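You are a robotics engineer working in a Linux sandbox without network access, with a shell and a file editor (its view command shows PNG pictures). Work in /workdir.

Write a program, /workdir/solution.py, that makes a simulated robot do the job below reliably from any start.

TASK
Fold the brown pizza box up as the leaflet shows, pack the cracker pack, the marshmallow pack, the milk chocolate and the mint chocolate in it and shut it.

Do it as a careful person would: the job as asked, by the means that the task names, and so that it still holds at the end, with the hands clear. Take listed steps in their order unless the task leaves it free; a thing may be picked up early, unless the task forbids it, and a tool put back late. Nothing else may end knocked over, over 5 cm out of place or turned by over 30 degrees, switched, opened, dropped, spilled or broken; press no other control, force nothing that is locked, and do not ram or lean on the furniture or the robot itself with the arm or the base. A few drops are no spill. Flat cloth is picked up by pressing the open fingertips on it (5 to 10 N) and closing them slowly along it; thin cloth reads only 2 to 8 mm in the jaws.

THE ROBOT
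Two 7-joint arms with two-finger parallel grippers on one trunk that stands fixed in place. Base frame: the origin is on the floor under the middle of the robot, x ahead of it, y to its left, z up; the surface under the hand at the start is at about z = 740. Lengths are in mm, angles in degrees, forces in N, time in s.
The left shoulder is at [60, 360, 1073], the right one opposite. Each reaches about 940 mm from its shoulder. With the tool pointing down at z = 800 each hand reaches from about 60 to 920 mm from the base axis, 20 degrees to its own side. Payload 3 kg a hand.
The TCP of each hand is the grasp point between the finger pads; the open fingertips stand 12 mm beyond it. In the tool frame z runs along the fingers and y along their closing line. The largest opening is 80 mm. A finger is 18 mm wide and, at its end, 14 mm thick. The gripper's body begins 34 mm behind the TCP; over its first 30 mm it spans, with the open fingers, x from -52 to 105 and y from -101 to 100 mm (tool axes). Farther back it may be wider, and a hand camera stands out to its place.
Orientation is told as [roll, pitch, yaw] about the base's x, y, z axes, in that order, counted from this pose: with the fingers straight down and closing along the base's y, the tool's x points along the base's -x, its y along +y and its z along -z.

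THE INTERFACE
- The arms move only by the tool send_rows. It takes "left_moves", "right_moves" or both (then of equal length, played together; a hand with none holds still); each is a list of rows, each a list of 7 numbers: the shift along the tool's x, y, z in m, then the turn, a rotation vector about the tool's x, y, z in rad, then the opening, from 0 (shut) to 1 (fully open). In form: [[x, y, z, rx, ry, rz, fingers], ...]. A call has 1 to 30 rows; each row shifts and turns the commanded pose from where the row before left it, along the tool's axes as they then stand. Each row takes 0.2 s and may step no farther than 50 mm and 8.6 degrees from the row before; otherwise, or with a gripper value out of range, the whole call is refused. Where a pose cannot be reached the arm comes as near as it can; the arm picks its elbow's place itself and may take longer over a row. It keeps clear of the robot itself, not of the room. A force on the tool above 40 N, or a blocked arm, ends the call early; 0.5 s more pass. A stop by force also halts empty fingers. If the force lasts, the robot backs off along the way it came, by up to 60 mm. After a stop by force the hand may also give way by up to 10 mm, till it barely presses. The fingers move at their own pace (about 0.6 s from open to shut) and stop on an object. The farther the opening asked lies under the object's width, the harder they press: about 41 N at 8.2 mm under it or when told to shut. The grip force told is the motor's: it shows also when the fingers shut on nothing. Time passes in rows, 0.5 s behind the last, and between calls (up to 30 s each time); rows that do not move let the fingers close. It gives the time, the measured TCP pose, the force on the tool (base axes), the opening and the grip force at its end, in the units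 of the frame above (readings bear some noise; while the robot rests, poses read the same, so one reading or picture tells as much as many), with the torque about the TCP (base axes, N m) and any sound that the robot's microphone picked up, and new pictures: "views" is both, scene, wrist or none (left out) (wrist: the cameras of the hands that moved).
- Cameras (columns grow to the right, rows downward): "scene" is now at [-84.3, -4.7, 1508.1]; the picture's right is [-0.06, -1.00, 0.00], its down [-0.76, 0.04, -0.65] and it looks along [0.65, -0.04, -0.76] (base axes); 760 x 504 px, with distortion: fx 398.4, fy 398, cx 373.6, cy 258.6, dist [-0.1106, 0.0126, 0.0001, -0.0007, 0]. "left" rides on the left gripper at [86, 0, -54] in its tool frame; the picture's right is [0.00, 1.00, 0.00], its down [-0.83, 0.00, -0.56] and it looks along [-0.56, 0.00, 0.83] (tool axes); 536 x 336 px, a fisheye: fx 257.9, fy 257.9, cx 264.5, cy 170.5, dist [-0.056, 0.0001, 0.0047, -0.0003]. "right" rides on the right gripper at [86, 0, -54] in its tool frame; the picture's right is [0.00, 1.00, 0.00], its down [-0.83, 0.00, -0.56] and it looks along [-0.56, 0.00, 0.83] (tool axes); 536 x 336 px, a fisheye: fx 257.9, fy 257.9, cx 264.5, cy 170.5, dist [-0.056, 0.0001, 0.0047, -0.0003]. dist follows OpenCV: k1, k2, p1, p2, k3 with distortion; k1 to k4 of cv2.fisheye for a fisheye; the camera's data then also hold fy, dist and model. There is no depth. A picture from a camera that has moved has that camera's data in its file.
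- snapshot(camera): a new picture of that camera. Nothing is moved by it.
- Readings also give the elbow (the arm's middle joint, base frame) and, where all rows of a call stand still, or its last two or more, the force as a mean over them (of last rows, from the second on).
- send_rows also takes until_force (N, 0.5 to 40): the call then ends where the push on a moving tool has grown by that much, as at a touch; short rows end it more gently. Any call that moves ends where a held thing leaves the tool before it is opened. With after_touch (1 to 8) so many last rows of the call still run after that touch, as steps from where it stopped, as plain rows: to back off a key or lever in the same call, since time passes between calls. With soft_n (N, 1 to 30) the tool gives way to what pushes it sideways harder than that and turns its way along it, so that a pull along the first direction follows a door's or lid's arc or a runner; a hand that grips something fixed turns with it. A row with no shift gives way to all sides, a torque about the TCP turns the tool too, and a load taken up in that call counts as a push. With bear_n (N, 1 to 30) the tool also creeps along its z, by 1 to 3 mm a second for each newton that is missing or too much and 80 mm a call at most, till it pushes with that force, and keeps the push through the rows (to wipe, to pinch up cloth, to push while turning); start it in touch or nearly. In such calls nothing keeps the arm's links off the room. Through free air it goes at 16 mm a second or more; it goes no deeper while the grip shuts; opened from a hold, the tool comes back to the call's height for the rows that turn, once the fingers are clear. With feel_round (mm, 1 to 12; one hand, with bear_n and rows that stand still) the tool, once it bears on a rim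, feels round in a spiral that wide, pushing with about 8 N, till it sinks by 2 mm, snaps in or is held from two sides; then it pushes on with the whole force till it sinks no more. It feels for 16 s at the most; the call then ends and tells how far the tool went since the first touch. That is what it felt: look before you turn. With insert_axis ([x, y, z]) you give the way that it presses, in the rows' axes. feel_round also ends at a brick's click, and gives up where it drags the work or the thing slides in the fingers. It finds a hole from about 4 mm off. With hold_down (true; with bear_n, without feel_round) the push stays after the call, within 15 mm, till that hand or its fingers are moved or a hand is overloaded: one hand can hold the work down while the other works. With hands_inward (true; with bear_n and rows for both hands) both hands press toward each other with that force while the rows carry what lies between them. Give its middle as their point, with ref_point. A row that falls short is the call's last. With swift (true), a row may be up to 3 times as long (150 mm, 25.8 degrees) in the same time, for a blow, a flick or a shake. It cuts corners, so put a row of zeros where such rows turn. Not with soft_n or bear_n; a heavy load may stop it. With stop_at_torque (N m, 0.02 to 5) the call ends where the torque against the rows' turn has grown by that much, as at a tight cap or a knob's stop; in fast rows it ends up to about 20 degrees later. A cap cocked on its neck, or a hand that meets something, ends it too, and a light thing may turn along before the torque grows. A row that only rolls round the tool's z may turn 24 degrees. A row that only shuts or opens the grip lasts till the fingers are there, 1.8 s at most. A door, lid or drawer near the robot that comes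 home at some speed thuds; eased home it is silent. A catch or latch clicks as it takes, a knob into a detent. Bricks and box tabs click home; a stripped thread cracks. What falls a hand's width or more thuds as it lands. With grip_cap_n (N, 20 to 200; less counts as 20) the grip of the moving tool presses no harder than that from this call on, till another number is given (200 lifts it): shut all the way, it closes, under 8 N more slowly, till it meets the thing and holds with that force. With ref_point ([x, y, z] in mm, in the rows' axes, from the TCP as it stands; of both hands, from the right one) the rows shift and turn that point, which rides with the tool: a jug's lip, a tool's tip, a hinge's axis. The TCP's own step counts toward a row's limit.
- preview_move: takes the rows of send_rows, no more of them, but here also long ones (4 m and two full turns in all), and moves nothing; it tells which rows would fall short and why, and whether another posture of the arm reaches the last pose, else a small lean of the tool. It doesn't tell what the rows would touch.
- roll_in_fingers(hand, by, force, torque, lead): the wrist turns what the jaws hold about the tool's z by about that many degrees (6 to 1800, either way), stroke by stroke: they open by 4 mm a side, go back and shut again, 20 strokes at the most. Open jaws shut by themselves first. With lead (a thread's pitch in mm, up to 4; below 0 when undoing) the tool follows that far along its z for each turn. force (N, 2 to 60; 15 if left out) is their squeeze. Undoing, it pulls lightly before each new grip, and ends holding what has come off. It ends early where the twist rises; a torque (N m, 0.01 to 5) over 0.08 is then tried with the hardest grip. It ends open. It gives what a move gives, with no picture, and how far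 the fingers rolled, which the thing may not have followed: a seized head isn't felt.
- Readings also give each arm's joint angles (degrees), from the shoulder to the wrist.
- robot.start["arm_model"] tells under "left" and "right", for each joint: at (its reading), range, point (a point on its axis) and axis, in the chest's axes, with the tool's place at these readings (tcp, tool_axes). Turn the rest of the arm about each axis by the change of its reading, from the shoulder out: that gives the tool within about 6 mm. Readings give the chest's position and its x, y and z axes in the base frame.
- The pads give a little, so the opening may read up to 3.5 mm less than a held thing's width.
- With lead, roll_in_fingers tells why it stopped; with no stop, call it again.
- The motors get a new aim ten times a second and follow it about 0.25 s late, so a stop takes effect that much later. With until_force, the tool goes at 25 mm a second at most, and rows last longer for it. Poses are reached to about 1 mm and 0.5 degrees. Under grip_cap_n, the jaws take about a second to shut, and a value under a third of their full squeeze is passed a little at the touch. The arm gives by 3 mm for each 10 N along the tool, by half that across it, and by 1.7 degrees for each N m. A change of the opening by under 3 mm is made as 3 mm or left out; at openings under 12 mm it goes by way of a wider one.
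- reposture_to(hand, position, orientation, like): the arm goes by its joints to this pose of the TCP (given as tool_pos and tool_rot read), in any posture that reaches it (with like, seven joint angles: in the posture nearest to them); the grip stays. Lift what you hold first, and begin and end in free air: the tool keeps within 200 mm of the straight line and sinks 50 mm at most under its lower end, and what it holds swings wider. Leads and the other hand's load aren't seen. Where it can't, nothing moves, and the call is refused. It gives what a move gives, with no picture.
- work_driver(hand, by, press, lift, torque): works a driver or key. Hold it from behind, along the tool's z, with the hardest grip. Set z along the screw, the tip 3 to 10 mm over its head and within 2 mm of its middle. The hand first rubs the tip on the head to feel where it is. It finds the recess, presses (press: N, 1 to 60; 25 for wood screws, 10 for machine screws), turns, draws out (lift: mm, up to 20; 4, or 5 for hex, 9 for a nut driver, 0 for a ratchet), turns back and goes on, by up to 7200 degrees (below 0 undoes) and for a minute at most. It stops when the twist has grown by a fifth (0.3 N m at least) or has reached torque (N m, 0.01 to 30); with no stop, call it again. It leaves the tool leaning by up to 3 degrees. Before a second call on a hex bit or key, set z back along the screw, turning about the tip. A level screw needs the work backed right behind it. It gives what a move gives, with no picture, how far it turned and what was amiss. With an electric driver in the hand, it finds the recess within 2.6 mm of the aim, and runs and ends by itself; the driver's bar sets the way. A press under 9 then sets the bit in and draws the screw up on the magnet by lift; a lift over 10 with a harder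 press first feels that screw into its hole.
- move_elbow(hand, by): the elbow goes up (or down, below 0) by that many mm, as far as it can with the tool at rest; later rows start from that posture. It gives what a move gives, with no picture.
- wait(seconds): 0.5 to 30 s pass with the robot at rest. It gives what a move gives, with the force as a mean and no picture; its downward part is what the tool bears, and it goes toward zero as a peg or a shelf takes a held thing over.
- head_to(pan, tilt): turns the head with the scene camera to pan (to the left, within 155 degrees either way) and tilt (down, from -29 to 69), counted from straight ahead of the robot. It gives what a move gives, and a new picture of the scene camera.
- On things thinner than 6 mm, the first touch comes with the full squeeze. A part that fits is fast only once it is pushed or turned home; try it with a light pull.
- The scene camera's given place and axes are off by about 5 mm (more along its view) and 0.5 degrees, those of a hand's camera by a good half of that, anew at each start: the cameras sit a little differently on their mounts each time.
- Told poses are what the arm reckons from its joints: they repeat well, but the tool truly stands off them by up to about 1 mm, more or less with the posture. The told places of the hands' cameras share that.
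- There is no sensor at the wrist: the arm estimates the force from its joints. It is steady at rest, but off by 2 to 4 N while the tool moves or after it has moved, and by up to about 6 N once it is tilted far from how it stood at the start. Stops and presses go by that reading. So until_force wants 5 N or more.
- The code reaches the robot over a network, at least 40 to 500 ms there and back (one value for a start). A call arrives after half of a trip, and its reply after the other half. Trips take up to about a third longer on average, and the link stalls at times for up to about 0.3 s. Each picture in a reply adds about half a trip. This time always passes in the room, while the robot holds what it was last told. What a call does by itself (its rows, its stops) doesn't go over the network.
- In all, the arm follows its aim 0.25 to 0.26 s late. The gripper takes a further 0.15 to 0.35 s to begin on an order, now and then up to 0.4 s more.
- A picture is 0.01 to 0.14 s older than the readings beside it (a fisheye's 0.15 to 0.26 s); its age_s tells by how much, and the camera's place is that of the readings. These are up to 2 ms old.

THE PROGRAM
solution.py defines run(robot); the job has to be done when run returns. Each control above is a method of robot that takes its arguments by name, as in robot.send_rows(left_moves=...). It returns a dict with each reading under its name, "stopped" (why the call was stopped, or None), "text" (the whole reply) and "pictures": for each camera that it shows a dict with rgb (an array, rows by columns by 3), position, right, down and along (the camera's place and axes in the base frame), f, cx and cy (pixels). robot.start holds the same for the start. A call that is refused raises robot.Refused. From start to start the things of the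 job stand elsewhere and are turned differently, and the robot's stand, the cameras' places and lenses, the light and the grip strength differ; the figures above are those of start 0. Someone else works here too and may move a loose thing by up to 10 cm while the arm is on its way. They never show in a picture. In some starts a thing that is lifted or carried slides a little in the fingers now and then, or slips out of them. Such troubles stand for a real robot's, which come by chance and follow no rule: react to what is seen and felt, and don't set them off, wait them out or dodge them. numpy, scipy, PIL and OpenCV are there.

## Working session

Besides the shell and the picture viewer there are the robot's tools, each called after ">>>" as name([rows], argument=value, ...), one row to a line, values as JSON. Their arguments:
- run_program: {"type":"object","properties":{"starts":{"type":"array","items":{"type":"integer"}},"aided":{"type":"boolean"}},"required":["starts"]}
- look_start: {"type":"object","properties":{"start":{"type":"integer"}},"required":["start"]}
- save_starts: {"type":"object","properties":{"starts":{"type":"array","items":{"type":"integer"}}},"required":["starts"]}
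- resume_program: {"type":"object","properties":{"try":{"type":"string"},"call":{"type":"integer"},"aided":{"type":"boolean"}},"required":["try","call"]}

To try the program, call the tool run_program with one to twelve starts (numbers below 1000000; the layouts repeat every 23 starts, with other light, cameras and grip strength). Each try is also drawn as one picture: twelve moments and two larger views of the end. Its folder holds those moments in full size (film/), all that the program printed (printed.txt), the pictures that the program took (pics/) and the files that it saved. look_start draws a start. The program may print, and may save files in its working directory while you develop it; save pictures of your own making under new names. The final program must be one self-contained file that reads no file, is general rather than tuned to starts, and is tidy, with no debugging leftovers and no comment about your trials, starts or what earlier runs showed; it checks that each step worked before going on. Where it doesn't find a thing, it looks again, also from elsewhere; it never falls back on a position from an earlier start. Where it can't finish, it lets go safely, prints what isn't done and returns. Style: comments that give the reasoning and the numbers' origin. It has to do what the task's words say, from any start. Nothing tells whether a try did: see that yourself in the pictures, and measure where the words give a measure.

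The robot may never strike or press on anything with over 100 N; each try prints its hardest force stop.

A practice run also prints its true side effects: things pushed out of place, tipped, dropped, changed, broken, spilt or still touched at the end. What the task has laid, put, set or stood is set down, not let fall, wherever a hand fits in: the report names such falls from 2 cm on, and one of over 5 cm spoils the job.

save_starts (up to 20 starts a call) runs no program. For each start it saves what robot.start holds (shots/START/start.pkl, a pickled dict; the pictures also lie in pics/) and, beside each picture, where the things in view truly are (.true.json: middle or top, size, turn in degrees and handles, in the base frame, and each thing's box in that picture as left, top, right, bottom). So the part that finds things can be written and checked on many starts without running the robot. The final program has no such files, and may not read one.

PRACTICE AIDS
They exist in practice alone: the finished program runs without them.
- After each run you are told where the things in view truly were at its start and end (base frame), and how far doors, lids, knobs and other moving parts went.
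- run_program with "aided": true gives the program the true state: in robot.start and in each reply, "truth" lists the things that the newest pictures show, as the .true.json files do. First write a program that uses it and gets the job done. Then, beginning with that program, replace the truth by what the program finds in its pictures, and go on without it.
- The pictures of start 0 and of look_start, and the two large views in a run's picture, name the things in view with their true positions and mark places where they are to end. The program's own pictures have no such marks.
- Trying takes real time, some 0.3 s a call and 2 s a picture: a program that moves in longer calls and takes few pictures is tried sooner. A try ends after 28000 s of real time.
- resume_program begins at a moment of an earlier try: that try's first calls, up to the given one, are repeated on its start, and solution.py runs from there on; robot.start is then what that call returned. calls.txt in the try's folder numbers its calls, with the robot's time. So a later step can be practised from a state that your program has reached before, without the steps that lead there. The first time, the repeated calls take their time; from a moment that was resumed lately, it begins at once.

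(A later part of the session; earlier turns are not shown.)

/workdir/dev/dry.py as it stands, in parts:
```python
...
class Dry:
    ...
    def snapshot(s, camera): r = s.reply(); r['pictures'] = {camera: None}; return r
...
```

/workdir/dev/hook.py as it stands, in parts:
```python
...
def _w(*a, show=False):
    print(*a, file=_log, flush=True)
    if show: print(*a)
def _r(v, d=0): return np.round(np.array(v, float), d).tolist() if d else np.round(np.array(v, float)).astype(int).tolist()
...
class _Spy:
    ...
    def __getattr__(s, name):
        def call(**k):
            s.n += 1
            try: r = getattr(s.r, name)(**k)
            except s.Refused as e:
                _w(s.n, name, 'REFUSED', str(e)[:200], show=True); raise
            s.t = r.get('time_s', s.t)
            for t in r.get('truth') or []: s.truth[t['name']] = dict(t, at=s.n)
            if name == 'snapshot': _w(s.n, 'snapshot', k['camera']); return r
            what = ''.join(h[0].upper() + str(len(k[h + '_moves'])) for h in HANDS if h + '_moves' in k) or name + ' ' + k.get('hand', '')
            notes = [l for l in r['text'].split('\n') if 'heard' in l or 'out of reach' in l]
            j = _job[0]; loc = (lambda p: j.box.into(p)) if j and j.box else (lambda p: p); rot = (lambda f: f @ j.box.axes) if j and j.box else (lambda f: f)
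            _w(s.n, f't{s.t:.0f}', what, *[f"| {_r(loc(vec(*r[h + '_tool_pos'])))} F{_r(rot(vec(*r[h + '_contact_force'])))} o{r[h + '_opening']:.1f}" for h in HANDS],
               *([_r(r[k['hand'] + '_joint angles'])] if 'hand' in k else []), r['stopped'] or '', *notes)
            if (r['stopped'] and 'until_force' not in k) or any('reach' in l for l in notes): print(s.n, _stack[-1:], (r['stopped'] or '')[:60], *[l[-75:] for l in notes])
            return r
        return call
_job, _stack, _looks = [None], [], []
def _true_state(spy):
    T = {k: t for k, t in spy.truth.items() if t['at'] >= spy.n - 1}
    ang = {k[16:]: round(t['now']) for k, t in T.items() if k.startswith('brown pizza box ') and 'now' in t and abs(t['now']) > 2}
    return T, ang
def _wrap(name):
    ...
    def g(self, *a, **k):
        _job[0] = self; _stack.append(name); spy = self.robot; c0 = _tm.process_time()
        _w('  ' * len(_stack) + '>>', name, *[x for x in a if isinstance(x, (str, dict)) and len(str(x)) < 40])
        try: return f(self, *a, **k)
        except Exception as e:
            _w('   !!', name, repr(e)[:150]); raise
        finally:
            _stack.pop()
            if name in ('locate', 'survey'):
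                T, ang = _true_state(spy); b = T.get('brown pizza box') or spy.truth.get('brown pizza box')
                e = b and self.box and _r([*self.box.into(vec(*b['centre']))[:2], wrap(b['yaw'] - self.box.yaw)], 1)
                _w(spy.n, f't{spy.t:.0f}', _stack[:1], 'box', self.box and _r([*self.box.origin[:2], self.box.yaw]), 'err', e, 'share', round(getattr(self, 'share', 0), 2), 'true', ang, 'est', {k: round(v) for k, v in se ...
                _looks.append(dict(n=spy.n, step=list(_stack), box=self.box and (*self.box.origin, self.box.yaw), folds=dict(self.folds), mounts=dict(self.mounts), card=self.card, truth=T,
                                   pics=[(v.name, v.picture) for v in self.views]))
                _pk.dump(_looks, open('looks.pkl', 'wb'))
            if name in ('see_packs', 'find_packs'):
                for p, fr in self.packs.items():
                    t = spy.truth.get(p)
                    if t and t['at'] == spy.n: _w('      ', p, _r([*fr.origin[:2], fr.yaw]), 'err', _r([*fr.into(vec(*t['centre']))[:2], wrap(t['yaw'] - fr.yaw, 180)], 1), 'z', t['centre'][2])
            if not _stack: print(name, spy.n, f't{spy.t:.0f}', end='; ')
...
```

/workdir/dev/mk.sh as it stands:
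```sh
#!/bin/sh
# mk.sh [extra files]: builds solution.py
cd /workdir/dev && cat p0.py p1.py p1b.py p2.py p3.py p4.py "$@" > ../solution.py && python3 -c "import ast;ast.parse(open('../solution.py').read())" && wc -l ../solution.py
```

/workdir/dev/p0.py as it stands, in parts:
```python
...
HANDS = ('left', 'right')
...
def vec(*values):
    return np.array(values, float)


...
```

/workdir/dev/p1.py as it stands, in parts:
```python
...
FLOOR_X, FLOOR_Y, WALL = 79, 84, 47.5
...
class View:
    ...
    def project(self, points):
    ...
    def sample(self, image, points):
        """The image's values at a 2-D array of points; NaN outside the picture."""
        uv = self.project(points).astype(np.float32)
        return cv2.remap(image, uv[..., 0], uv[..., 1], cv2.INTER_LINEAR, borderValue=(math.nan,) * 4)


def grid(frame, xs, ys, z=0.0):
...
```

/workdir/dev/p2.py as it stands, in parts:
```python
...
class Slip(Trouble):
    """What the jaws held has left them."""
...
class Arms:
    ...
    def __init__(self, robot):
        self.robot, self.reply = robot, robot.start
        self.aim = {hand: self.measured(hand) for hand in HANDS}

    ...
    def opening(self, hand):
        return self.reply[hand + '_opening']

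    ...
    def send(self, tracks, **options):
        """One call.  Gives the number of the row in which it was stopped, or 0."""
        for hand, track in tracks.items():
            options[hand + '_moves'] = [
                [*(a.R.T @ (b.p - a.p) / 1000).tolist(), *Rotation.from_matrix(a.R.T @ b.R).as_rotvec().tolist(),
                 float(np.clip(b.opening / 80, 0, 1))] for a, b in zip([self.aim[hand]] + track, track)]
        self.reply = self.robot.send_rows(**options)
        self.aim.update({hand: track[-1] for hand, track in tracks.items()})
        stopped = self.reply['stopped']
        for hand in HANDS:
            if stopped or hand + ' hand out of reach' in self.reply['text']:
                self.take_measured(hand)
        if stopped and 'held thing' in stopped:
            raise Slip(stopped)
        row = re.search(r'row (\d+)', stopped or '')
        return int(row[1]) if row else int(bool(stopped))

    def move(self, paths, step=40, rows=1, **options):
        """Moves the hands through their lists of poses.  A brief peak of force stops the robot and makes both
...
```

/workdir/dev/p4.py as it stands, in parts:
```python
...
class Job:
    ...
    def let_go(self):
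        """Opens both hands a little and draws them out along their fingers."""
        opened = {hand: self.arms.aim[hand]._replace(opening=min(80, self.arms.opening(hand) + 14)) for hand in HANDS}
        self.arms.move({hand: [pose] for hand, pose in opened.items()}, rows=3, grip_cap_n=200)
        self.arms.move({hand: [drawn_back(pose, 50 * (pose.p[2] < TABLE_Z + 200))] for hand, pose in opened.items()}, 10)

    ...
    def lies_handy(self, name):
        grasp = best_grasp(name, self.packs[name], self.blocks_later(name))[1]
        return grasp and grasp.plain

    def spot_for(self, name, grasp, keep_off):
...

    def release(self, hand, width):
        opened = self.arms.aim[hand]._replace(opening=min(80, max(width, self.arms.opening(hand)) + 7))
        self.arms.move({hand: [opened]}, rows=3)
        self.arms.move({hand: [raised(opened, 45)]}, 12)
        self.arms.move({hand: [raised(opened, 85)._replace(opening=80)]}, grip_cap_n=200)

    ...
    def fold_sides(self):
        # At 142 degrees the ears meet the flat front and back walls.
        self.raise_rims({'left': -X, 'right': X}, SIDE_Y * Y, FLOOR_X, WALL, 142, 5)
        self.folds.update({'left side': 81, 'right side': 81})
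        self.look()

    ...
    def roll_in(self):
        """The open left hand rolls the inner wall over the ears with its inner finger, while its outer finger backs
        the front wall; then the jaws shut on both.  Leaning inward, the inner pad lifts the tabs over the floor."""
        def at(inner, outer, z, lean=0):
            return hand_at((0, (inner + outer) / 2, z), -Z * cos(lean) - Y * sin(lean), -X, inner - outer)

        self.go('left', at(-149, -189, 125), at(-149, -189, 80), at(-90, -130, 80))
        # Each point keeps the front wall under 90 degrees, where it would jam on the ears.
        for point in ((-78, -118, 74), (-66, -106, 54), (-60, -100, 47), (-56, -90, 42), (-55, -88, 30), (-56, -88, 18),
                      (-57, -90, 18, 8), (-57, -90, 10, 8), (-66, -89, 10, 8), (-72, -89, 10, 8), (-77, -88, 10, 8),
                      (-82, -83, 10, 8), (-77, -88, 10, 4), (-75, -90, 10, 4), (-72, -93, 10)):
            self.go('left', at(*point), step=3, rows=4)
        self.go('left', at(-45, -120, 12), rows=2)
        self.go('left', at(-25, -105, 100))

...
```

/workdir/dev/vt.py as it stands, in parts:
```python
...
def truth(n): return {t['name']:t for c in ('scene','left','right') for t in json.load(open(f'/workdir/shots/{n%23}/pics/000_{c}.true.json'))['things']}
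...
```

```bash
cd /workdir; python3 - <<'E'
p=open('dev/p2.py').read()
p=p.replace('''        if stopped and 'held thing' in stopped:
            raise Slip(stopped)
''','''        # Card that snaps over between the jaws stops the robot in the same way, but is no loss.
        if stopped and 'held thing' in stopped and self.carrying:
            raise Slip(stopped)
''')
p=p.replace('''        self.robot, self.reply = robot, robot.start
''','''        self.robot, self.reply, self.carrying = robot, robot.start, False
''')
open('dev/p2.py','w').write(p)
p=open('dev/p4.py').read()
p=p.replace('''                    return grasp
                self.arms.move({hand: [pose]}, rows=2)''','''                    self.arms.carrying = True
                    return grasp
                self.arms.move({hand: [pose]}, rows=2)''')
p=p.replace('''    def release(self, hand, width):
''','''    def release(self, hand, width):
        self.arms.carrying = False
''')
p=p.replace('''        """Opens both hands a little and draws them out along their fingers."""
        opened = {hand: self.arms.aim[hand]._replace(opening=min(80, self.arms.opening(hand) + 14)) for hand in HANDS}
''','''        """Opens both hands wide, since folded card springs after them, and draws them out along their fingers."""
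        self.arms.carrying = False
        opened = {hand: self.arms.aim[hand]._replace(opening=80) for hand in HANDS}
''')
p=p.replace("((-78, -118, 74), (-66, -106, 54), (-60, -100, 47), (-56, -90, 42), (-55, -88, 30), (-56, -88, 18),",
 "((-78, -118, 74), (-62, -104, 58), (-50, -96, 50), (-44, -90, 43), (-44, -89, 34), (-48, -88, 27), (-56, -88, 18),")
p=p.replace("FLOOR_X, WALL, 142, 5)","FLOOR_X, WALL, 146, 10)")
p=p.replace("'left side': 81, 'right side': 81","'left side': 83, 'right side': 83")
open('dev/p4.py','w').write(p)
p=open('dev/p1.py').read()
p=p.replace('''        uv = self.project(points).astype(np.float32)
''','''        uv = self.project(points).astype(np.float32)
        if not uv.size:
            return np.zeros(uv.shape[:2])
''')
open('dev/p1.py','w').write(p)
p=open('dev/hook.py').read()
p=p.replace('''               *([_r(r[k['hand'] + '_joint angles'])] if 'hand' in k else []), r['stopped'] or '', *notes)
''','''               *([_r(r[k['hand'] + '_joint angles'])] if 'hand' in k else []), (r['stopped'] or '')[:75], *[l[-90:] for l in notes],
               *[f'LIM{h[0]}{i + 1}={q:.0f}' for h in HANDS for i, (q, (lo, hi)) in enumerate(zip(r[h + '_joint angles'], s.start['arm_model'][h]['range'])) if min(q - lo, hi - q) < 8])
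            if name == 'send_rows' and set(_stack) & set(_TRACE):
                s.n += 1
                for t in s.r.snapshot(camera=_TRACE[(set(_stack) & set(_TRACE)).pop()]).get('truth') or []: s.truth[t['name']] = dict(t, at=s.n)
                b = s.truth.get('brown pizza box')
                _w('        true', {''.join(w[0] for w in k.split()): v for k, v in _true_state(s)[1].items()}, b and (_r(loc(vec(*b['centre']))), b.get('tilt')))
''')
p=p.replace("_job, _stack, _looks = [None], [], []","_job, _stack, _looks, _TRACE = [None], [], [], {}")
p=p.replace("card=self.card, truth=T,","card=self.card, truth=T,\n                                   table=self.table and (*self.table.origin, self.table.yaw), packs={k: (*f.origin, f.yaw) for k, f in self.packs.items()},")
open('dev/hook.py','w').write(p)
E
echo "_TRACE.update(roll_in='left')" > dev/x2.py; dev/mk.sh hook.py x2.py; sed -n '/>> fold_sides/,/>> look/p;/>> fold_wings/,/>> look/p;/>> shut/,$p' runs/046_start17/log.txt | cut -c1-130
```

```text
1545 ../solution.py
  >> fold_sides
    >> raise_rims
77 t120 L5R5 | [-139, 26, 73] F[-1, -1, 1] o0.0 | [138, 25, 74] F[-1, -1, -1] o0.0 
      >> feel_table
78 t121 L3R3 | [-137, 26, 16] F[-2, -1, 0] o0.0 | [138, 25, 16] F[0, 1, 0] o0.0 
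79 t124 L9R9 | [-138, 26, 13] F[-2, -2, 6] o0.0 | [139, 25, 13] F[2, 0, 2] o0.0 
80 t124 L2R2 | [-137, 26, 13] F[-1, 0, 1] o0.0 | [137, 25, 13] F[1, 0, -1] o0.0 
81 t126 L7R7 | [-134, 26, 13] F[-8, -1, 3] o0.0 | [135, 25, 13] F[8, 1, 0] o0.0 
82 t128 L5R5 | [-134, 27, 20] F[-8, 0, 0] o0.0 | [135, 25, 20] F[7, 0, -1] o0.0 
83 t130 L7R7 | [-134, 27, 19] F[-17, 0, 1] o0.0 | [134, 26, 20] F[16, 0, -1] o0.0 
84 t131 L3R3 | [-133, 28, 18] F[-22, 0, 1] o0.0 | [134, 26, 20] F[21, 0, 0] o0.0 
85 t132 L2R2 | [-133, 28, 19] F[-24, -1, 1] o0.0 | [134, 26, 20] F[23, 0, 0] o0.0 
86 t137 L21R21 | [-113, 28, 53] F[-17, -2, 14] o0.0 | [115, 26, 53] F[16, -1, 14] o0.0 
87 t139 L6R6 | [-134, 25, 29] F[-1, 0, 2] o0.0 | [134, 25, 29] F[-1, -1, -1] o0.0 
88 t140 L2R2 | [-140, 26, 28] F[-2, -1, 2] o0.0 | [141, 25, 29] F[0, -1, -1] o0.0 
89 t141 L2R2 | [-139, 26, 18] F[-1, 0, 1] o0.0 | [139, 25, 19] F[1, 0, -1] o0.0 
90 t142 L3R3 | [-130, 26, 24] F[-4, 0, 0] o0.0 | [130, 25, 25] F[2, -1, -1] o0.0 
91 t148 L28 | [-62, 27, 37] F[-9, -1, 4] o0.0 | [131, 26, 26] F[6, -1, 2] o0.0 
92 t154 wait  | [-62, 27, 37] F[-7, 0, 4] o0.0 | [131, 26, 26] F[6, -1, 1] o0.0 
93 t156 L7 | [-88, 27, 50] F[-2, 0, 2] o0.0 | [129, 25, 25] F[1, -1, -1] o0.0 
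94 t158 L7 | [-89, 26, 21] F[-4, -1, 1] o0.0 | [130, 25, 25] F[2, -1, -1] o0.0 
95 t164 R28 | [-91, 26, 20] F[-7, 0, 1] o0.0 | [63, 25, 38] F[5, -1, 3] o0.0 
96 t170 wait  | [-91, 26, 20] F[-7, 0, 0] o0.0 | [62, 25, 38] F[4, 0, 2] o0.0 
97 t172 R7 | [-89, 26, 20] F[-3, -1, 2] o0.0 | [88, 25, 50] F[1, 0, -1] o0.0 
98 t174 R7 | [-89, 26, 20] F[-3, -1, 1] o0.0 | [89, 25, 20] F[1, 0, -1] o0.0 
99 t176 L7R7 | [-108, 27, 20] F[0, -1, 0] o0.0 | [107, 25, 21] F[0, 0, -1] o0.0 
100 t177 L3R3 | [-107, 26, 103] F[-2, 1, 0] o0.0 | [107, 25, 103] F[1, 0, 0] o0.0 
    >> look
  >> fold_wings
    >> raise_rims
182 t330 L7R7 | [-126, 225, 71] F[-1, -1, 2] o0.0 | [127, 226, 73] F[0, 0, 0] o0.0 
      >> feel_table
183 t332 L3R3 | [-125, 225, 16] F[-2, -1, 2] o0.0 | [127, 226, 17] F[1, -1, 0] o0.0 
184 t334 L9R9 | [-126, 226, 13] F[-4, -3, 8] o0.0 | [126, 226, 13] F[1, -2, 4] o0.0 
185 t335 L2R2 | [-125, 226, 13] F[-5, -2, 4] o0.0 | [125, 226, 13] F[1, -1, 0] o0.0 
186 t337 L7R7 | [-121, 226, 13] F[-9, -1, 7] o0.0 | [122, 226, 13] F[6, -1, 1] o0.0 
187 t338 L2R2 | [-121, 226, 13] F[-11, -2, 7] o0.0 | [122, 226, 13] F[8, 0, 1] o0.0 
188 t338 L1R1 | [-121, 226, 13] F[-11, -2, 7] o0.0 | [122, 226, 13] F[10, -1, 1] o0.0 
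189 t340 L5R5 | [-121, 226, 18] F[-10, 0, 0] o0.0 | [122, 226, 20] F[9, 0, -1] o0.0 
190 t342 L7R7 | [-121, 228, 18] F[-19, -1, 2] o0.0 | [122, 227, 19] F[17, -1, -1] o0.0 
191 t343 L4R4 | [-120, 228, 18] F[-24, 0, 2] o0.0 | [123, 227, 19] F[21, -2, 0] o0.0 
192 t344 L2R2 | [-120, 229, 18] F[-25, -1, 2] o0.0 | [122, 227, 19] F[22, -2, 0] o0.0 
193 t345 L2R2 | [-120, 229, 18] F[-27, -1, 3] o0.0 | [122, 227, 20] F[23, -2, 0] o0.0 
194 t350 L20R20 | [-103, 229, 47] F[-14, 2, 12] o0.0 | [103, 228, 49] F[13, -1, 11] o0.0 
195 t352 L6R6 | [-122, 226, 25] F[0, 0, 2] o0.0 | [122, 225, 26] F[0, -2, -1] o0.0 
196 t353 L2R2 | [-128, 226, 27] F[-1, -1, 0] o0.0 | [128, 226, 28] F[0, -1, -2] o0.0 
197 t354 L3R3 | [-125, 225, 15] F[-1, 0, 2] o0.0 | [126, 226, 16] F[0, 0, -1] o0.0 
198 t355 L3R3 | [-118, 226, 20] F[-5, 1, 0] o0.0 | [119, 226, 21] F[3, -1, 0] o0.0 
199 t362 L30 | [-59, 226, 28] F[-6, -3, 4] o0.0 | [120, 226, 22] F[5, 0, 0] o0.0 
200 t363 L2 | [-57, 226, 25] F[-4, 1, 4] o0.0 | [119, 226, 22] F[5, 0, 0] o0.0 
201 t366 wait  | [-57, 226, 25] F[-4, 0, 3] o0.0 | [119, 226, 22] F[5, 0, 0] o0.0 
202 t369 L9 | [-82, 225, 41] F[-1, -1, 1] o0.0 | [118, 226, 21] F[2, -1, -1] o0.0 
203 t371 L6 | [-85, 226, 21] F[-5, 0, 3] o0.0 | [118, 226, 21] F[2, -1, 0] o0.0 
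204 t377 R30 | [-86, 226, 20] F[-7, 0, 2] o0.0 | [60, 226, 28] F[5, -1, 1] o0.0 
205 t378 R2 | [-85, 226, 20] F[-7, 0, 2] o0.0 | [58, 226, 26] F[6, 0, 1] o0.0 
206 t382 wait  | [-85, 226, 20] F[-7, 0, 2] o0.0 | [57, 226, 25] F[5, -1, 1] o0.0 
207 t384 R9 | [-83, 226, 20] F[-3, 0, 1] o0.0 | [83, 226, 42] F[1, 0, -1] o0.0 
208 t386 R6 | [-84, 226, 20] F[-6, -2, 1] o0.0 | [85, 226, 20] F[3, 1, 0] o0.0 
209 t388 L7R7 | [-102, 226, 20] F[0, -2, 0] o0.0 | [102, 226, 20] F[-1, 0, -1] o0.0 
210 t389 L3R3 | [-102, 226, 101] F[-2, 1, 1] o0.0 | [102, 226, 102] F[1, 0, -1] o0.0 
    >> look
  >> shut
    >> clamp
313 t552 L7 | [-86, -82, 86] F[-1, -1, 1] o29.7 | [130, 40, 232] F[2, 0, -1] o0.0 
314 t553 L4 | [-44, -81, 43] F[-1, -1, 1] o29.7 | [130, 40, 232] F[1, 0, -1] o0.0 
315 t554 L2 | [-44, -81, 43] F[-2, -2, 2] o9.5 | [130, 40, 232] F[1, 0, -1] o0.0 
    >> raise_back
316 t557 R9 | [-44, -81, 43] F[-1, -1, 1] o9.5 | [1, 304, 90] F[1, 1, -2] o34.1 
317 t558 R5 | [-44, -81, 43] F[-2, -1, 2] o9.5 | [1, 305, 26] F[1, 0, 0] o34.1 
318 t560 R4 | [-44, -81, 43] F[-1, -2, 1] o9.5 | [2, 292, 30] F[1, 0, -1] o34.1 
319 t561 R1 | [-44, -80, 43] F[-1, 2, 1] o9.5 | [1, 291, 30] F[0, -2, -1] o2.6 
320 t566 R22 | [-44, -81, 43] F[-2, -3, 1] o9.5 | [1, 54, 227] F[1, 0, -2] o2.6 
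321 t569 wait  | [-44, -81, 43] F[-1, -2, 0] o9.5 | [1, 54, 227] F[1, 0, -2] o2.6 
322 t572 R11 | [-44, -80, 43] F[-1, 1, 1] o9.5 | [1, 258, 146] F[0, -3, -2] o2.9 
323 t574 R2 | [-44, -81, 43] F[-2, -2, 1] o9.5 | [1, 258, 146] F[1, 0, -1] o79.9 
324 t575 R3 | [-44, -81, 43] F[-2, -1, 1] o9.5 | [1, 256, 122] F[0, 0, -1] o79.9 
325 t576 L2 | [-44, -81, 43] F[-2, -1, 2] o30.4 | [1, 256, 123] F[0, 0, -1] o79.9 
326 t577 L2 | [-78, -81, 78] F[-1, -2, 2] o30.4 | [1, 257, 122] F[-1, 0, 0] o79.9 
    >> lower_lid
327 t578 L2 | [-77, -88, 72] F[-2, -1, 2] o0.0 | [1, 257, 123] F[0, 0, 0] o79.9 
328 t580 L5 | [-77, -87, 64] F[-2, -3, 15] o0.0 | [1, 256, 123] F[-1, 0, 0] o79.9 
329 t587 R30 | [-77, -87, 64] F[-1, -1, 15] o0.0 | [0, -32, 188] F[-1, 0, -1] o79.9 
330 t588 R6 | [-77, -87, 64] F[-1, -1, 15] o0.0 | [1, -66, 161] F[1, 0, -1] o79.9 
331 t590 L3 | [-127, -88, 84] F[-1, 0, 0] o0.0 | [1, -66, 161] F[1, 0, 0] o79.9 
332 t591 R4 | [-127, -87, 84] F[-1, -1, 1] o0.0 | [0, -79, 139] F[0, 0, 0] o79.9 
    >> tuck_flap
333 t594 L12 | [-33, 119, 36] F[-1, -1, 0] o0.0 | [1, -78, 139] F[0, 0, 0] o79.9 
334 t595 L4 | [-33, 107, 37] F[-1, -2, 0] o0.0 | [1, -79, 139] F[0, 0, 0] o79.9 
335 t598 R8 | [-33, 107, 37] F[-1, -1, 0] o0.0 | [0, -38, 124] F[1, -1, 0] o79.9 
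336 t604 R28 | [-33, 107, 37] F[-1, 1, -1] o0.0 | [1, -33, 72] F[1, -3, 2] o80.1 
337 t606 R6 | [-33, 107, 37] F[0, 0, 0] o0.0 | [1, -52, 79] F[0, 0, -1] o79.9 
338 t608 R11 | [-33, 107, 37] F[0, 0, 0] o0.0 | [1, -53, 61] F[1, -1, 2] o79.4 
339 t611 L10R10 | [-34, 129, 44] F[-1, -2, 0] o0.0 | [1, -39, 112] F[0, -1, 0] o79.9 
340 t612 L3R3 | [-129, 139, 104] F[-1, -2, 0] o0.0 | [0, -21, 183] F[1, 0, -2] o79.9 
    >> look
341 t613 L1 | [-129, 139, 119] F[-1, -1, 0] o0.0 | [1, -21, 183] F[1, 0, -1] o79.9 
342 t615 L4R4 | [-130, 40, 231] F[-3, -2, 0] o0.0 | [130, 39, 231] F[0, 0, -1] o79.9 
343 t617 reposture_to left | [-130, 40, 232] F[-1, -1, 2] o0.0 | [130, 40, 231] F[1, -1, -1] o79.9 [-31, 35, 76, 118, -40, 59, -25
344 t619 reposture_to right | [-130, 40, 232] F[-1, -1, 2] o0.0 | [130, 40, 232] F[0, -1, -1] o79.9 [-80, 47, 98, 137, -53, 65, -3
345 snapshot left
346 snapshot right
      >> locate
   !! locate error("OpenCV(4.12.0) /io/opencv/modules/imgproc/src/imgwarp.cpp:1703: error: (-215:Assertion failed) !_map1.empty() 
346 t619 ['shut'] box [474, -120, -90] err [1.2, -1.5, 0.5] share 0.61 true {'right side': 90, 'right back ear': 90, 'back wall': 
   !! look error("OpenCV(4.12.0) /io/opencv/modules/imgproc/src/imgwarp.cpp:1703: error: (-215:Assertion failed) !_map1.empty() in
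   !! shut error("OpenCV(4.12.0) /io/opencv/modules/imgproc/src/imgwarp.cpp:1703: error: (-215:Assertion failed) !_map1.empty() in
```

>>> run_program(starts=[0,11,6,1], aided=true)

```text
start 0: the program ran to its end; ended at 649 s after 369 calls; force stops 1, the hardest at 40 N; side effects: none; picture: runs/047_start0/film.png
truly, at the start (base frame, mm): brown pizza box middle [485.0, -107.0, 741.0], turned -136.0 degrees; cracker pack middle [808.0, 79.0, 751.0], turned 35.0 degrees; brown pizza box inside top [486.0, -109.0, 743.0], turned -136.0 degrees; marshmallow pack middle [543.0, 141.0, 752.0], turned 55.0 degrees; milk chocolate middle [708.0, 164.0, 748.0], turned 4.0 degrees; mint chocolate middle [578.0, 51.0, 748.0], turned -13.0 degrees; brown pizza box lid middle [631.0, -260.0, 741.0], turned to 0.0 degrees (shut 90.0, open 0.0); brown pizza box right lid wing middle [566.0, -327.0, 741.0], turned to 0.0 degrees (shut 90.0, open 0.0); brown pizza box lid flap middle [699.0, -331.0, 741.0], turned to 0.0 degrees (shut 90.0, open 0.0); brown pizza box left lid wing middle [700.0, -198.0, 741.0], turned to 0.0 degrees (shut 90.0, open 0.0); brown pizza box back wall middle [560.0, -186.0, 741.0], turned to -0.0 degrees (shut 90.0, open 0.0); brown pizza box right back ear middle [485.0, -256.0, 741.0], turned to 0.0 degrees (shut 90.0, open 0.0); brown pizza box left back ear middle [634.0, -114.0, 741.0], turned to 0.0 degrees (shut 90.0, open 0.0); leaflet middle [912.0, -374.0, 873.0], turned -132.0 degrees; brown pizza box right side middle [410.0, -179.0, 741.0], turned to 0.0 degrees (shut 90.0, open 0.0); brown pizza box left side middle [559.0, -36.0, 741.0], turned to 0.0 degrees (shut 90.0, open 0.0)
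truly, at the end (base frame, mm): brown pizza box middle [441.0, -71.0, 741.0], turned -94.0 degrees; cracker pack middle [483.0, -74.0, 754.0], turned -94.0 degrees; brown pizza box inside top [442.0, -71.0, 743.0], turned -94.0 degrees; marshmallow pack middle [410.0, -69.0, 755.0], turned -4.0 degrees; milk chocolate middle [484.0, -74.0, 773.0], turned -95.0 degrees; mint chocolate middle [412.0, -68.0, 775.0], turned -5.0 degrees; brown pizza box right lid wing middle [536.0, -170.0, 860.0], turned to -2.6 degrees (shut 90.0, open 0.0); brown pizza box lid flap middle [509.0, -75.0, 940.0], turned to 61.7 degrees (shut 90.0, open 0.0); brown pizza box right side middle [436.0, -150.0, 766.0], turned to 89.0 degrees (shut 90.0, open 0.0); brown pizza box lid middle [541.0, -77.0, 857.0], turned to 49.3 degrees (shut 90.0, open 0.0); brown pizza box right back ear middle [520.0, -128.0, 766.0], turned to 86.2 degrees (shut 90.0, open 0.0); brown pizza box left lid wing middle [548.0, 16.0, 860.0], turned to -3.5 degrees (shut 90.0, open 0.0); brown pizza box wall top middle [360.0, -66.0, 790.0], turned to 83.3 degrees (shut 90.0, open 0.0); brown pizza box back wall middle [540.0, -77.0, 760.0], turned to 50.6 degrees (shut 90.0, open 0.0); brown pizza box inner wall middle [364.0, -66.0, 767.0], turned to 95.8 degrees (shut 90.0, open 0.0); brown pizza box front wall middle [356.0, -66.0, 766.0], turned to 89.4 degrees (shut 90.0, open 0.0)
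truly, parts that move: brown pizza box lid turns from 90 (shut) to 0 (open) degrees: 0 at the start, -1.2 to 89.3 on the way, 49.3 at the end; brown pizza box right lid wing turns from 90 (shut) to 0 (open) degrees: 0 at the start, -2.6 to 64.2 on the way, -2.6 at the end; brown pizza box lid flap turns from 90 (shut) to 0 (open) degrees: 0 at the start, 0 to 109.8 on the way, 61.7 at the end; brown pizza box left lid wing turns from 90 (shut) to 0 (open) degrees: 0 at the start, -3.5 to 57.1 on the way, -3.5 at the end; brown pizza box back wall turns from 90 (shut) to 0 (open) degrees: -0 at the start, -1.1 to 90.5 on the way, 50.6 at the end; brown pizza box right back ear turns from 90 (shut) to 0 (open) degrees: 0 at the start, -11.6 to 147.9 on the way, 86.2 at the end; brown pizza box left back ear turns from 90 (shut) to 0 (open) degrees: 0 at the start, -11.1 to 148 on the way, 87.6 at the end; brown pizza box right side turns from 90 (shut) to 0 (open) degrees: 0 at the start, 0 to 141.6 on the way, 89 at the end
survey 13 t19; set_out 76 t124; fold_sides 106 t195; fold_ears 134 t251; 175 ['roll_in'] stopped in row 2 (right hand): the force on the tool passed 
fold_front 201 t343; fold_wings 236 t408; fold_flap 270 t466; pack 331 t569; shut 365 t639; Stopped: the box is not to be seen.  Not done: shutting the lid.
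let_go 367 t643;

start 11: the program crashed; ended at 45 s after 25 calls; force stops 0; side effects: none; picture: runs/047_start11/film.png
truly, at the start (base frame, mm): brown pizza box middle [598.0, -233.0, 741.0], turned -173.0 degrees; cracker pack middle [876.0, -17.0, 751.0], turned -52.0 degrees; brown pizza box inside top [598.0, -234.0, 743.0], turned -173.0 degrees; marshmallow pack middle [692.0, 80.0, 752.0], turned 121.0 degrees; milk chocolate middle [865.0, -150.0, 748.0], turned -175.0 degrees; mint chocolate middle [776.0, -96.0, 748.0], turned 95.0 degrees; brown pizza box right back ear middle [510.0, -353.0, 741.0], turned to 0.0 degrees (shut 90.0, open 0.0); brown pizza box back wall middle [612.0, -340.0, 741.0], turned to -0.0 degrees (shut 90.0, open 0.0); brown pizza box inner wall middle [577.0, -71.0, 741.0], turned to -0.0 degrees (shut 90.0, open 0.0); brown pizza box right side middle [496.0, -246.0, 741.0], turned to 0.0 degrees (shut 90.0, open 0.0); brown pizza box right lid wing middle [534.0, -457.0, 741.0], turned to 0.0 degrees (shut 90.0, open 0.0); brown pizza box left front ear middle [686.0, -110.0, 741.0], turned to -0.0 degrees (shut 90.0, open 0.0); brown pizza box lid middle [625.0, -442.0, 741.0], turned to -0.0 degrees (shut 90.0, open 0.0); brown pizza box wall top middle [580.0, -98.0, 741.0], turned to -0.0 degrees (shut 90.0, open 0.0); brown pizza box front wall middle [584.0, -125.0, 741.0], turned to -0.0 degrees (shut 90.0, open 0.0); brown pizza box left back ear middle [714.0, -326.0, 741.0], turned to 0.0 degrees (shut 90.0, open 0.0)
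truly, at the end (base frame, mm): brown pizza box middle [598.0, -233.0, 741.0], turned -173.0 degrees; cracker pack middle [876.0, -17.0, 751.0], turned -52.0 degrees; brown pizza box inside top [598.0, -234.0, 743.0], turned -173.0 degrees; marshmallow pack middle [692.0, 80.0, 752.0], turned 121.0 degrees; milk chocolate middle [865.0, -150.0, 748.0], turned -175.0 degrees; mint chocolate middle [837.0, -90.0, 748.0], turned 95.0 degrees; brown pizza box left front ear middle [686.0, -110.0, 741.0], turned to -0.0 degrees (shut 90.0, open 0.0); brown pizza box left side middle [700.0, -219.0, 741.0], turned to -0.0 degrees (shut 90.0, open 0.0); brown pizza box front wall middle [584.0, -125.0, 741.0], turned to -0.0 degrees (shut 90.0, open 0.0); brown pizza box wall top middle [580.0, -98.0, 741.0], turned to -0.0 degrees (shut 90.0, open 0.0); brown pizza box inner wall middle [577.0, -71.0, 741.0], turned to -0.0 degrees (shut 90.0, open 0.0); brown pizza box left back ear middle [714.0, -326.0, 741.0], turned to 0.0 degrees (shut 90.0, open 0.0); brown pizza box back wall middle [612.0, -340.0, 741.0], turned to -0.0 degrees (shut 90.0, open 0.0); brown pizza box right front ear middle [482.0, -137.0, 741.0], turned to -0.0 degrees (shut 90.0, open 0.0); brown pizza box right side middle [496.0, -246.0, 741.0], turned to 0.0 degrees (shut 90.0, open 0.0); brown pizza box left lid wing middle [718.0, -433.0, 741.0], turned to 0.0 degrees (shut 90.0, open 0.0)
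truly, parts that move: brown pizza box right back ear turns from 90 (shut) to 0 (open) degrees: 0 at the start, 0 to 0 on the way, 0 at the end; brown pizza box back wall turns from 90 (shut) to 0 (open) degrees: -0 at the start, -0 to -0 on the way, -0 at the end; brown pizza box inner wall turns from 90 (shut) to 0 (open) degrees: -0 at the start, -0 to -0 on the way, -0 at the end; brown pizza box right side turns from 90 (shut) to 0 (open) degrees: 0 at the start, 0 to 0 on the way, 0 at the end; brown pizza box right lid wing turns from 90 (shut) to 0 (open) degrees: 0 at the start, 0 to 0 on the way, 0 at the end; brown pizza box left front ear turns from 90 (shut) to 0 (open) degrees: -0 at the start, -0 to -0 on the way, -0 at the end; brown pizza box lid turns from 90 (shut) to 0 (open) degrees: -0 at the start, -0 to -0 on the way, -0 at the end; brown pizza box wall top turns from 90 (shut) to 0 (open) degrees: -0 at the start, -0 to -0 on the way, -0 at the end
survey 13 t19; set_out 25 t45; Traceback (most recent call last):
  File "<frozen runpy>", line 203, in _run_module_as_main
  File "<frozen runpy>", line 88, in _run_code
  File "solution.py", line 1544, in run
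    _run(_Spy(robot))
    ~~~~^^^^^^^^^^^^^
  File "solution.py", line 1465, in run
    steps[0][1]()
    ~~~~~~~~~~~^^
  File "solution.py", line 1521, in g
    try: return f(self, *a, **k)
                ~^^^^^^^^^^^^^^^
  File "solution.py", line 1110, in set_out
    self.clear_packs()
    ~~~~~~~~~~~~~~~~^^
  File "solution.py", line 1521, in g
    try: return f(self, *a, **k)
                ~^^^^^^^^^^^^^^^
  File "solution.py", line 1084, in clear_packs
    self.shift(name, room)
    ~~~~~~~~~~^^^^^^^^^^^^
  File "solution.py", line 1521, in g
    try: return f(self, *a, **k)
                ~^^^^^^^^^^^^^^^
  File "solution.py", line 1041, in shift
    grasp = self.pick(name)
  File "solution.py", line 1521, in g
    try: return f(self, *a, **k)
                ~^^^^^^^^^^^^^^^
  File "solution.py", line 1020, in pick
    if apart(before, self.packs[name], 40) > 6 and self.grasp_for(name)[1] != grasp:
                                                   ^^^^^^^^^^^^^^^^^^^^^^^^^^^^^^^^
ValueError: The truth value of an array with more than one element is ambiguous. Use a.any() or a.all()

start 6: the program ran to its end; ended at 555 s after 260 calls; force stops 1, the hardest at 40 N; side effects: none; picture: runs/047_start6/film.png
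truly, at the start (base frame, mm): brown pizza box middle [432.0, -208.0, 741.0], turned -96.0 degrees; cracker pack middle [654.0, 169.0, 751.0], turned -7.0 degrees; brown pizza box inside top [434.0, -208.0, 743.0], turned -96.0 degrees; marshmallow pack middle [488.0, 40.0, 752.0], turned 106.0 degrees; milk chocolate middle [623.0, 72.0, 748.0], turned 53.0 degrees; mint chocolate middle [622.0, -9.0, 748.0], turned -4.0 degrees; brown pizza box back wall middle [540.0, -219.0, 741.0], turned to -0.0 degrees (shut 90.0, open 0.0); brown pizza box left back ear middle [550.0, -117.0, 741.0], turned to 0.0 degrees (shut 90.0, open 0.0); brown pizza box left side middle [443.0, -105.0, 741.0], turned to 0.0 degrees (shut 90.0, open 0.0); brown pizza box right back ear middle [528.0, -321.0, 741.0], turned to 0.0 degrees (shut 90.0, open 0.0); brown pizza box lid middle [642.0, -230.0, 741.0], turned to 0.0 degrees (shut 90.0, open 0.0); brown pizza box right side middle [421.0, -311.0, 741.0], turned to 0.0 degrees (shut 90.0, open 0.0); brown pizza box left lid wing middle [655.0, -137.0, 741.0], turned to 0.0 degrees (shut 90.0, open 0.0); brown pizza box right lid wing middle [636.0, -323.0, 741.0], turned to 0.0 degrees (shut 90.0, open 0.0); brown pizza box front wall middle [324.0, -197.0, 741.0], turned to -0.0 degrees (shut 90.0, open 0.0); brown pizza box left front ear middle [333.0, -94.0, 741.0], turned to -0.0 degrees (shut 90.0, open 0.0)
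truly, at the end (base frame, mm): brown pizza box middle [442.0, -42.0, 741.0], turned -90.0 degrees; cracker pack middle [654.0, 169.0, 751.0], turned -7.0 degrees; brown pizza box inside top [444.0, -42.0, 743.0], turned -90.0 degrees; marshmallow pack middle [589.0, 277.0, 752.0], turned 105.0 degrees; milk chocolate middle [532.0, 172.0, 748.0], turned 53.0 degrees; mint chocolate middle [764.0, 127.0, 748.0], turned -4.0 degrees; brown pizza box right side middle [442.0, -121.0, 766.0], turned to 89.1 degrees (shut 90.0, open 0.0); brown pizza box right back ear middle [525.0, -95.0, 766.0], turned to 85.0 degrees (shut 90.0, open 0.0); brown pizza box right lid wing middle [657.0, -132.0, 751.0], turned to 30.6 degrees (shut 90.0, open 0.0)
truly, parts that move: brown pizza box back wall turns from 90 (shut) to 0 (open) degrees: -0 at the start, -1.1 to 1.4 on the way, 0 at the end; brown pizza box left back ear turns from 90 (shut) to 0 (open) degrees: 0 at the start, -8 to 147.5 on the way, 87.1 at the end; brown pizza box left side turns from 90 (shut) to 0 (open) degrees: 0 at the start, 0 to 139.9 on the way, 89.1 at the end; brown pizza box right back ear turns from 90 (shut) to 0 (open) degrees: 0 at the start, -9.6 to 148.2 on the way, 85 at the end; brown pizza box lid turns from 90 (shut) to 0 (open) degrees: 0 at the start, -1 to 0.2 on the way, -0 at the end; brown pizza box right side turns from 90 (shut) to 0 (open) degrees: 0 at the start, 0 to 140.7 on the way, 89.1 at the end; brown pizza box left lid wing turns from 90 (shut) to 0 (open) degrees: 0 at the start, 0 to 170.4 on the way, 101.9 at the end; brown pizza box right lid wing turns from 90 (shut) to 0 (open) degrees: 0 at the start, 0 to 67 on the way, 30.6 at the end
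survey 13 t22; set_out 76 t159; fold_sides 106 t241; fold_ears 134 t307; 173 ['roll_in'] stopped in row 2 (right hand): the force on the tool passed 
177 ['roll_in'] stopped in row 1 (left hand): the held thing left the tool; 
179 ['roll_in'] stopped in row 6 (left hand): the held thing left the tool; 
fold_front 205 t430; fold_wings 239 t506; fold_flap 254 t540; Stopped: the fingers missed the edge.  Not done: folding the flap, packing, shutting the lid.
let_go 256 t545;

start 1: the program ran to its end; ended at 788 s after 375 calls; force stops 1, the hardest at 40 N; side effects: none; picture: runs/047_start1/film.png
truly, at the start (base frame, mm): brown pizza box middle [545.0, -161.0, 741.0], turned -136.0 degrees; cracker pack middle [886.0, -49.0, 751.0], turned 129.0 degrees; brown pizza box inside top [546.0, -162.0, 743.0], turned -136.0 degrees; marshmallow pack middle [721.0, -16.0, 752.0], turned -139.0 degrees; milk chocolate middle [793.0, -81.0, 748.0], turned -165.0 degrees; mint chocolate middle [739.0, 145.0, 748.0], turned 33.0 degrees; brown pizza box right back ear middle [546.0, -310.0, 741.0], turned to 0.0 degrees (shut 90.0, open 0.0); brown pizza box right lid wing middle [628.0, -379.0, 741.0], turned to 0.0 degrees (shut 90.0, open 0.0); brown pizza box back wall middle [620.0, -239.0, 741.0], turned to -0.0 degrees (shut 90.0, open 0.0); brown pizza box lid middle [692.0, -312.0, 741.0], turned to 0.0 degrees (shut 90.0, open 0.0); brown pizza box right side middle [471.0, -233.0, 741.0], turned to 0.0 degrees (shut 90.0, open 0.0); brown pizza box lid flap middle [761.0, -383.0, 741.0], turned to 0.0 degrees (shut 90.0, open 0.0); brown pizza box left back ear middle [693.0, -166.0, 741.0], turned to 0.0 degrees (shut 90.0, open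 0.0); brown pizza box left lid wing middle [761.0, -249.0, 741.0], turned to 0.0 degrees (shut 90.0, open 0.0); brown pizza box left side middle [618.0, -89.0, 741.0], turned to 0.0 degrees (shut 90.0, open 0.0); brown pizza box right front ear middle [394.0, -154.0, 741.0], turned to -0.0 degrees (shut 90.0, open 0.0)
truly, at the end (base frame, mm): brown pizza box inside top [503.0, -155.0, 743.0], turned -89.0 degrees; brown pizza box right lid wing middle [507.0, -230.0, 770.0], turned to 88.4 degrees (shut 90.0, open 0.0); brown pizza box right side middle [502.0, -234.0, 766.0], turned to 89.3 degrees (shut 90.0, open 0.0); brown pizza box wall top middle [420.0, -156.0, 790.0], turned to 85.5 degrees (shut 90.0, open 0.0); brown pizza box lid middle [508.0, -155.0, 788.0], turned to 93.4 degrees (shut 90.0, open 0.0); brown pizza box lid flap middle [428.0, -156.0, 768.0], turned to 86.2 degrees (shut 90.0, open 0.0); brown pizza box inner wall middle [424.0, -156.0, 766.0], turned to 93.6 degrees (shut 90.0, open 0.0); brown pizza box front wall middle [417.0, -156.0, 766.0], turned to 89.4 degrees (shut 90.0, open 0.0); brown pizza box back wall middle [586.0, -153.0, 766.0], turned to 87.4 degrees (shut 90.0, open 0.0); brown pizza box left lid wing middle [504.0, -80.0, 770.0], turned to 88.4 degrees (shut 90.0, open 0.0); brown pizza box left side middle [500.0, -76.0, 766.0], turned to 89.3 degrees (shut 90.0, open 0.0)
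truly, parts that move: brown pizza box right back ear turns from 90 (shut) to 0 (open) degrees: 0 at the start, -9.9 to 148 on the way, 89.5 at the end; brown pizza box right lid wing turns from 90 (shut) to 0 (open) degrees: 0 at the start, 0 to 153.5 on the way, 88.4 at the end; brown pizza box back wall turns from 90 (shut) to 0 (open) degrees: -0 at the start, -1.1 to 90.5 on the way, 87.4 at the end; brown pizza box lid turns from 90 (shut) to 0 (open) degrees: 0 at the start, -0.8 to 93.4 on the way, 93.4 at the end; brown pizza box right side turns from 90 (shut) to 0 (open) degrees: 0 at the start, 0 to 140.8 on the way, 89.3 at the end; brown pizza box lid flap turns from 90 (shut) to 0 (open) degrees: 0 at the start, 0 to 97 on the way, 86.2 at the end; brown pizza box left back ear turns from 90 (shut) to 0 (open) degrees: 0 at the start, -10.6 to 148.4 on the way, 89.5 at the end; brown pizza box left lid wing turns from 90 (shut) to 0 (open) degrees: 0 at the start, 0 to 153.6 on the way, 88.4 at the end
survey 13 t23; set_out 78 t154; fold_sides 109 t238; fold_ears 137 t303; 170 ['roll_in'] stopped in row 3 (right hand): the force on the tool passed 
182 ['roll_in'] stopped in row 3 (left hand): the held thing left the tool; 
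fold_front 206 t422; fold_wings 240 t500; fold_flap 276 t573; pack 337 t696; shut 371 t777; Stopped: the box is not to be seen.  Not done: shutting the lid.
let_go 373 t782;
```

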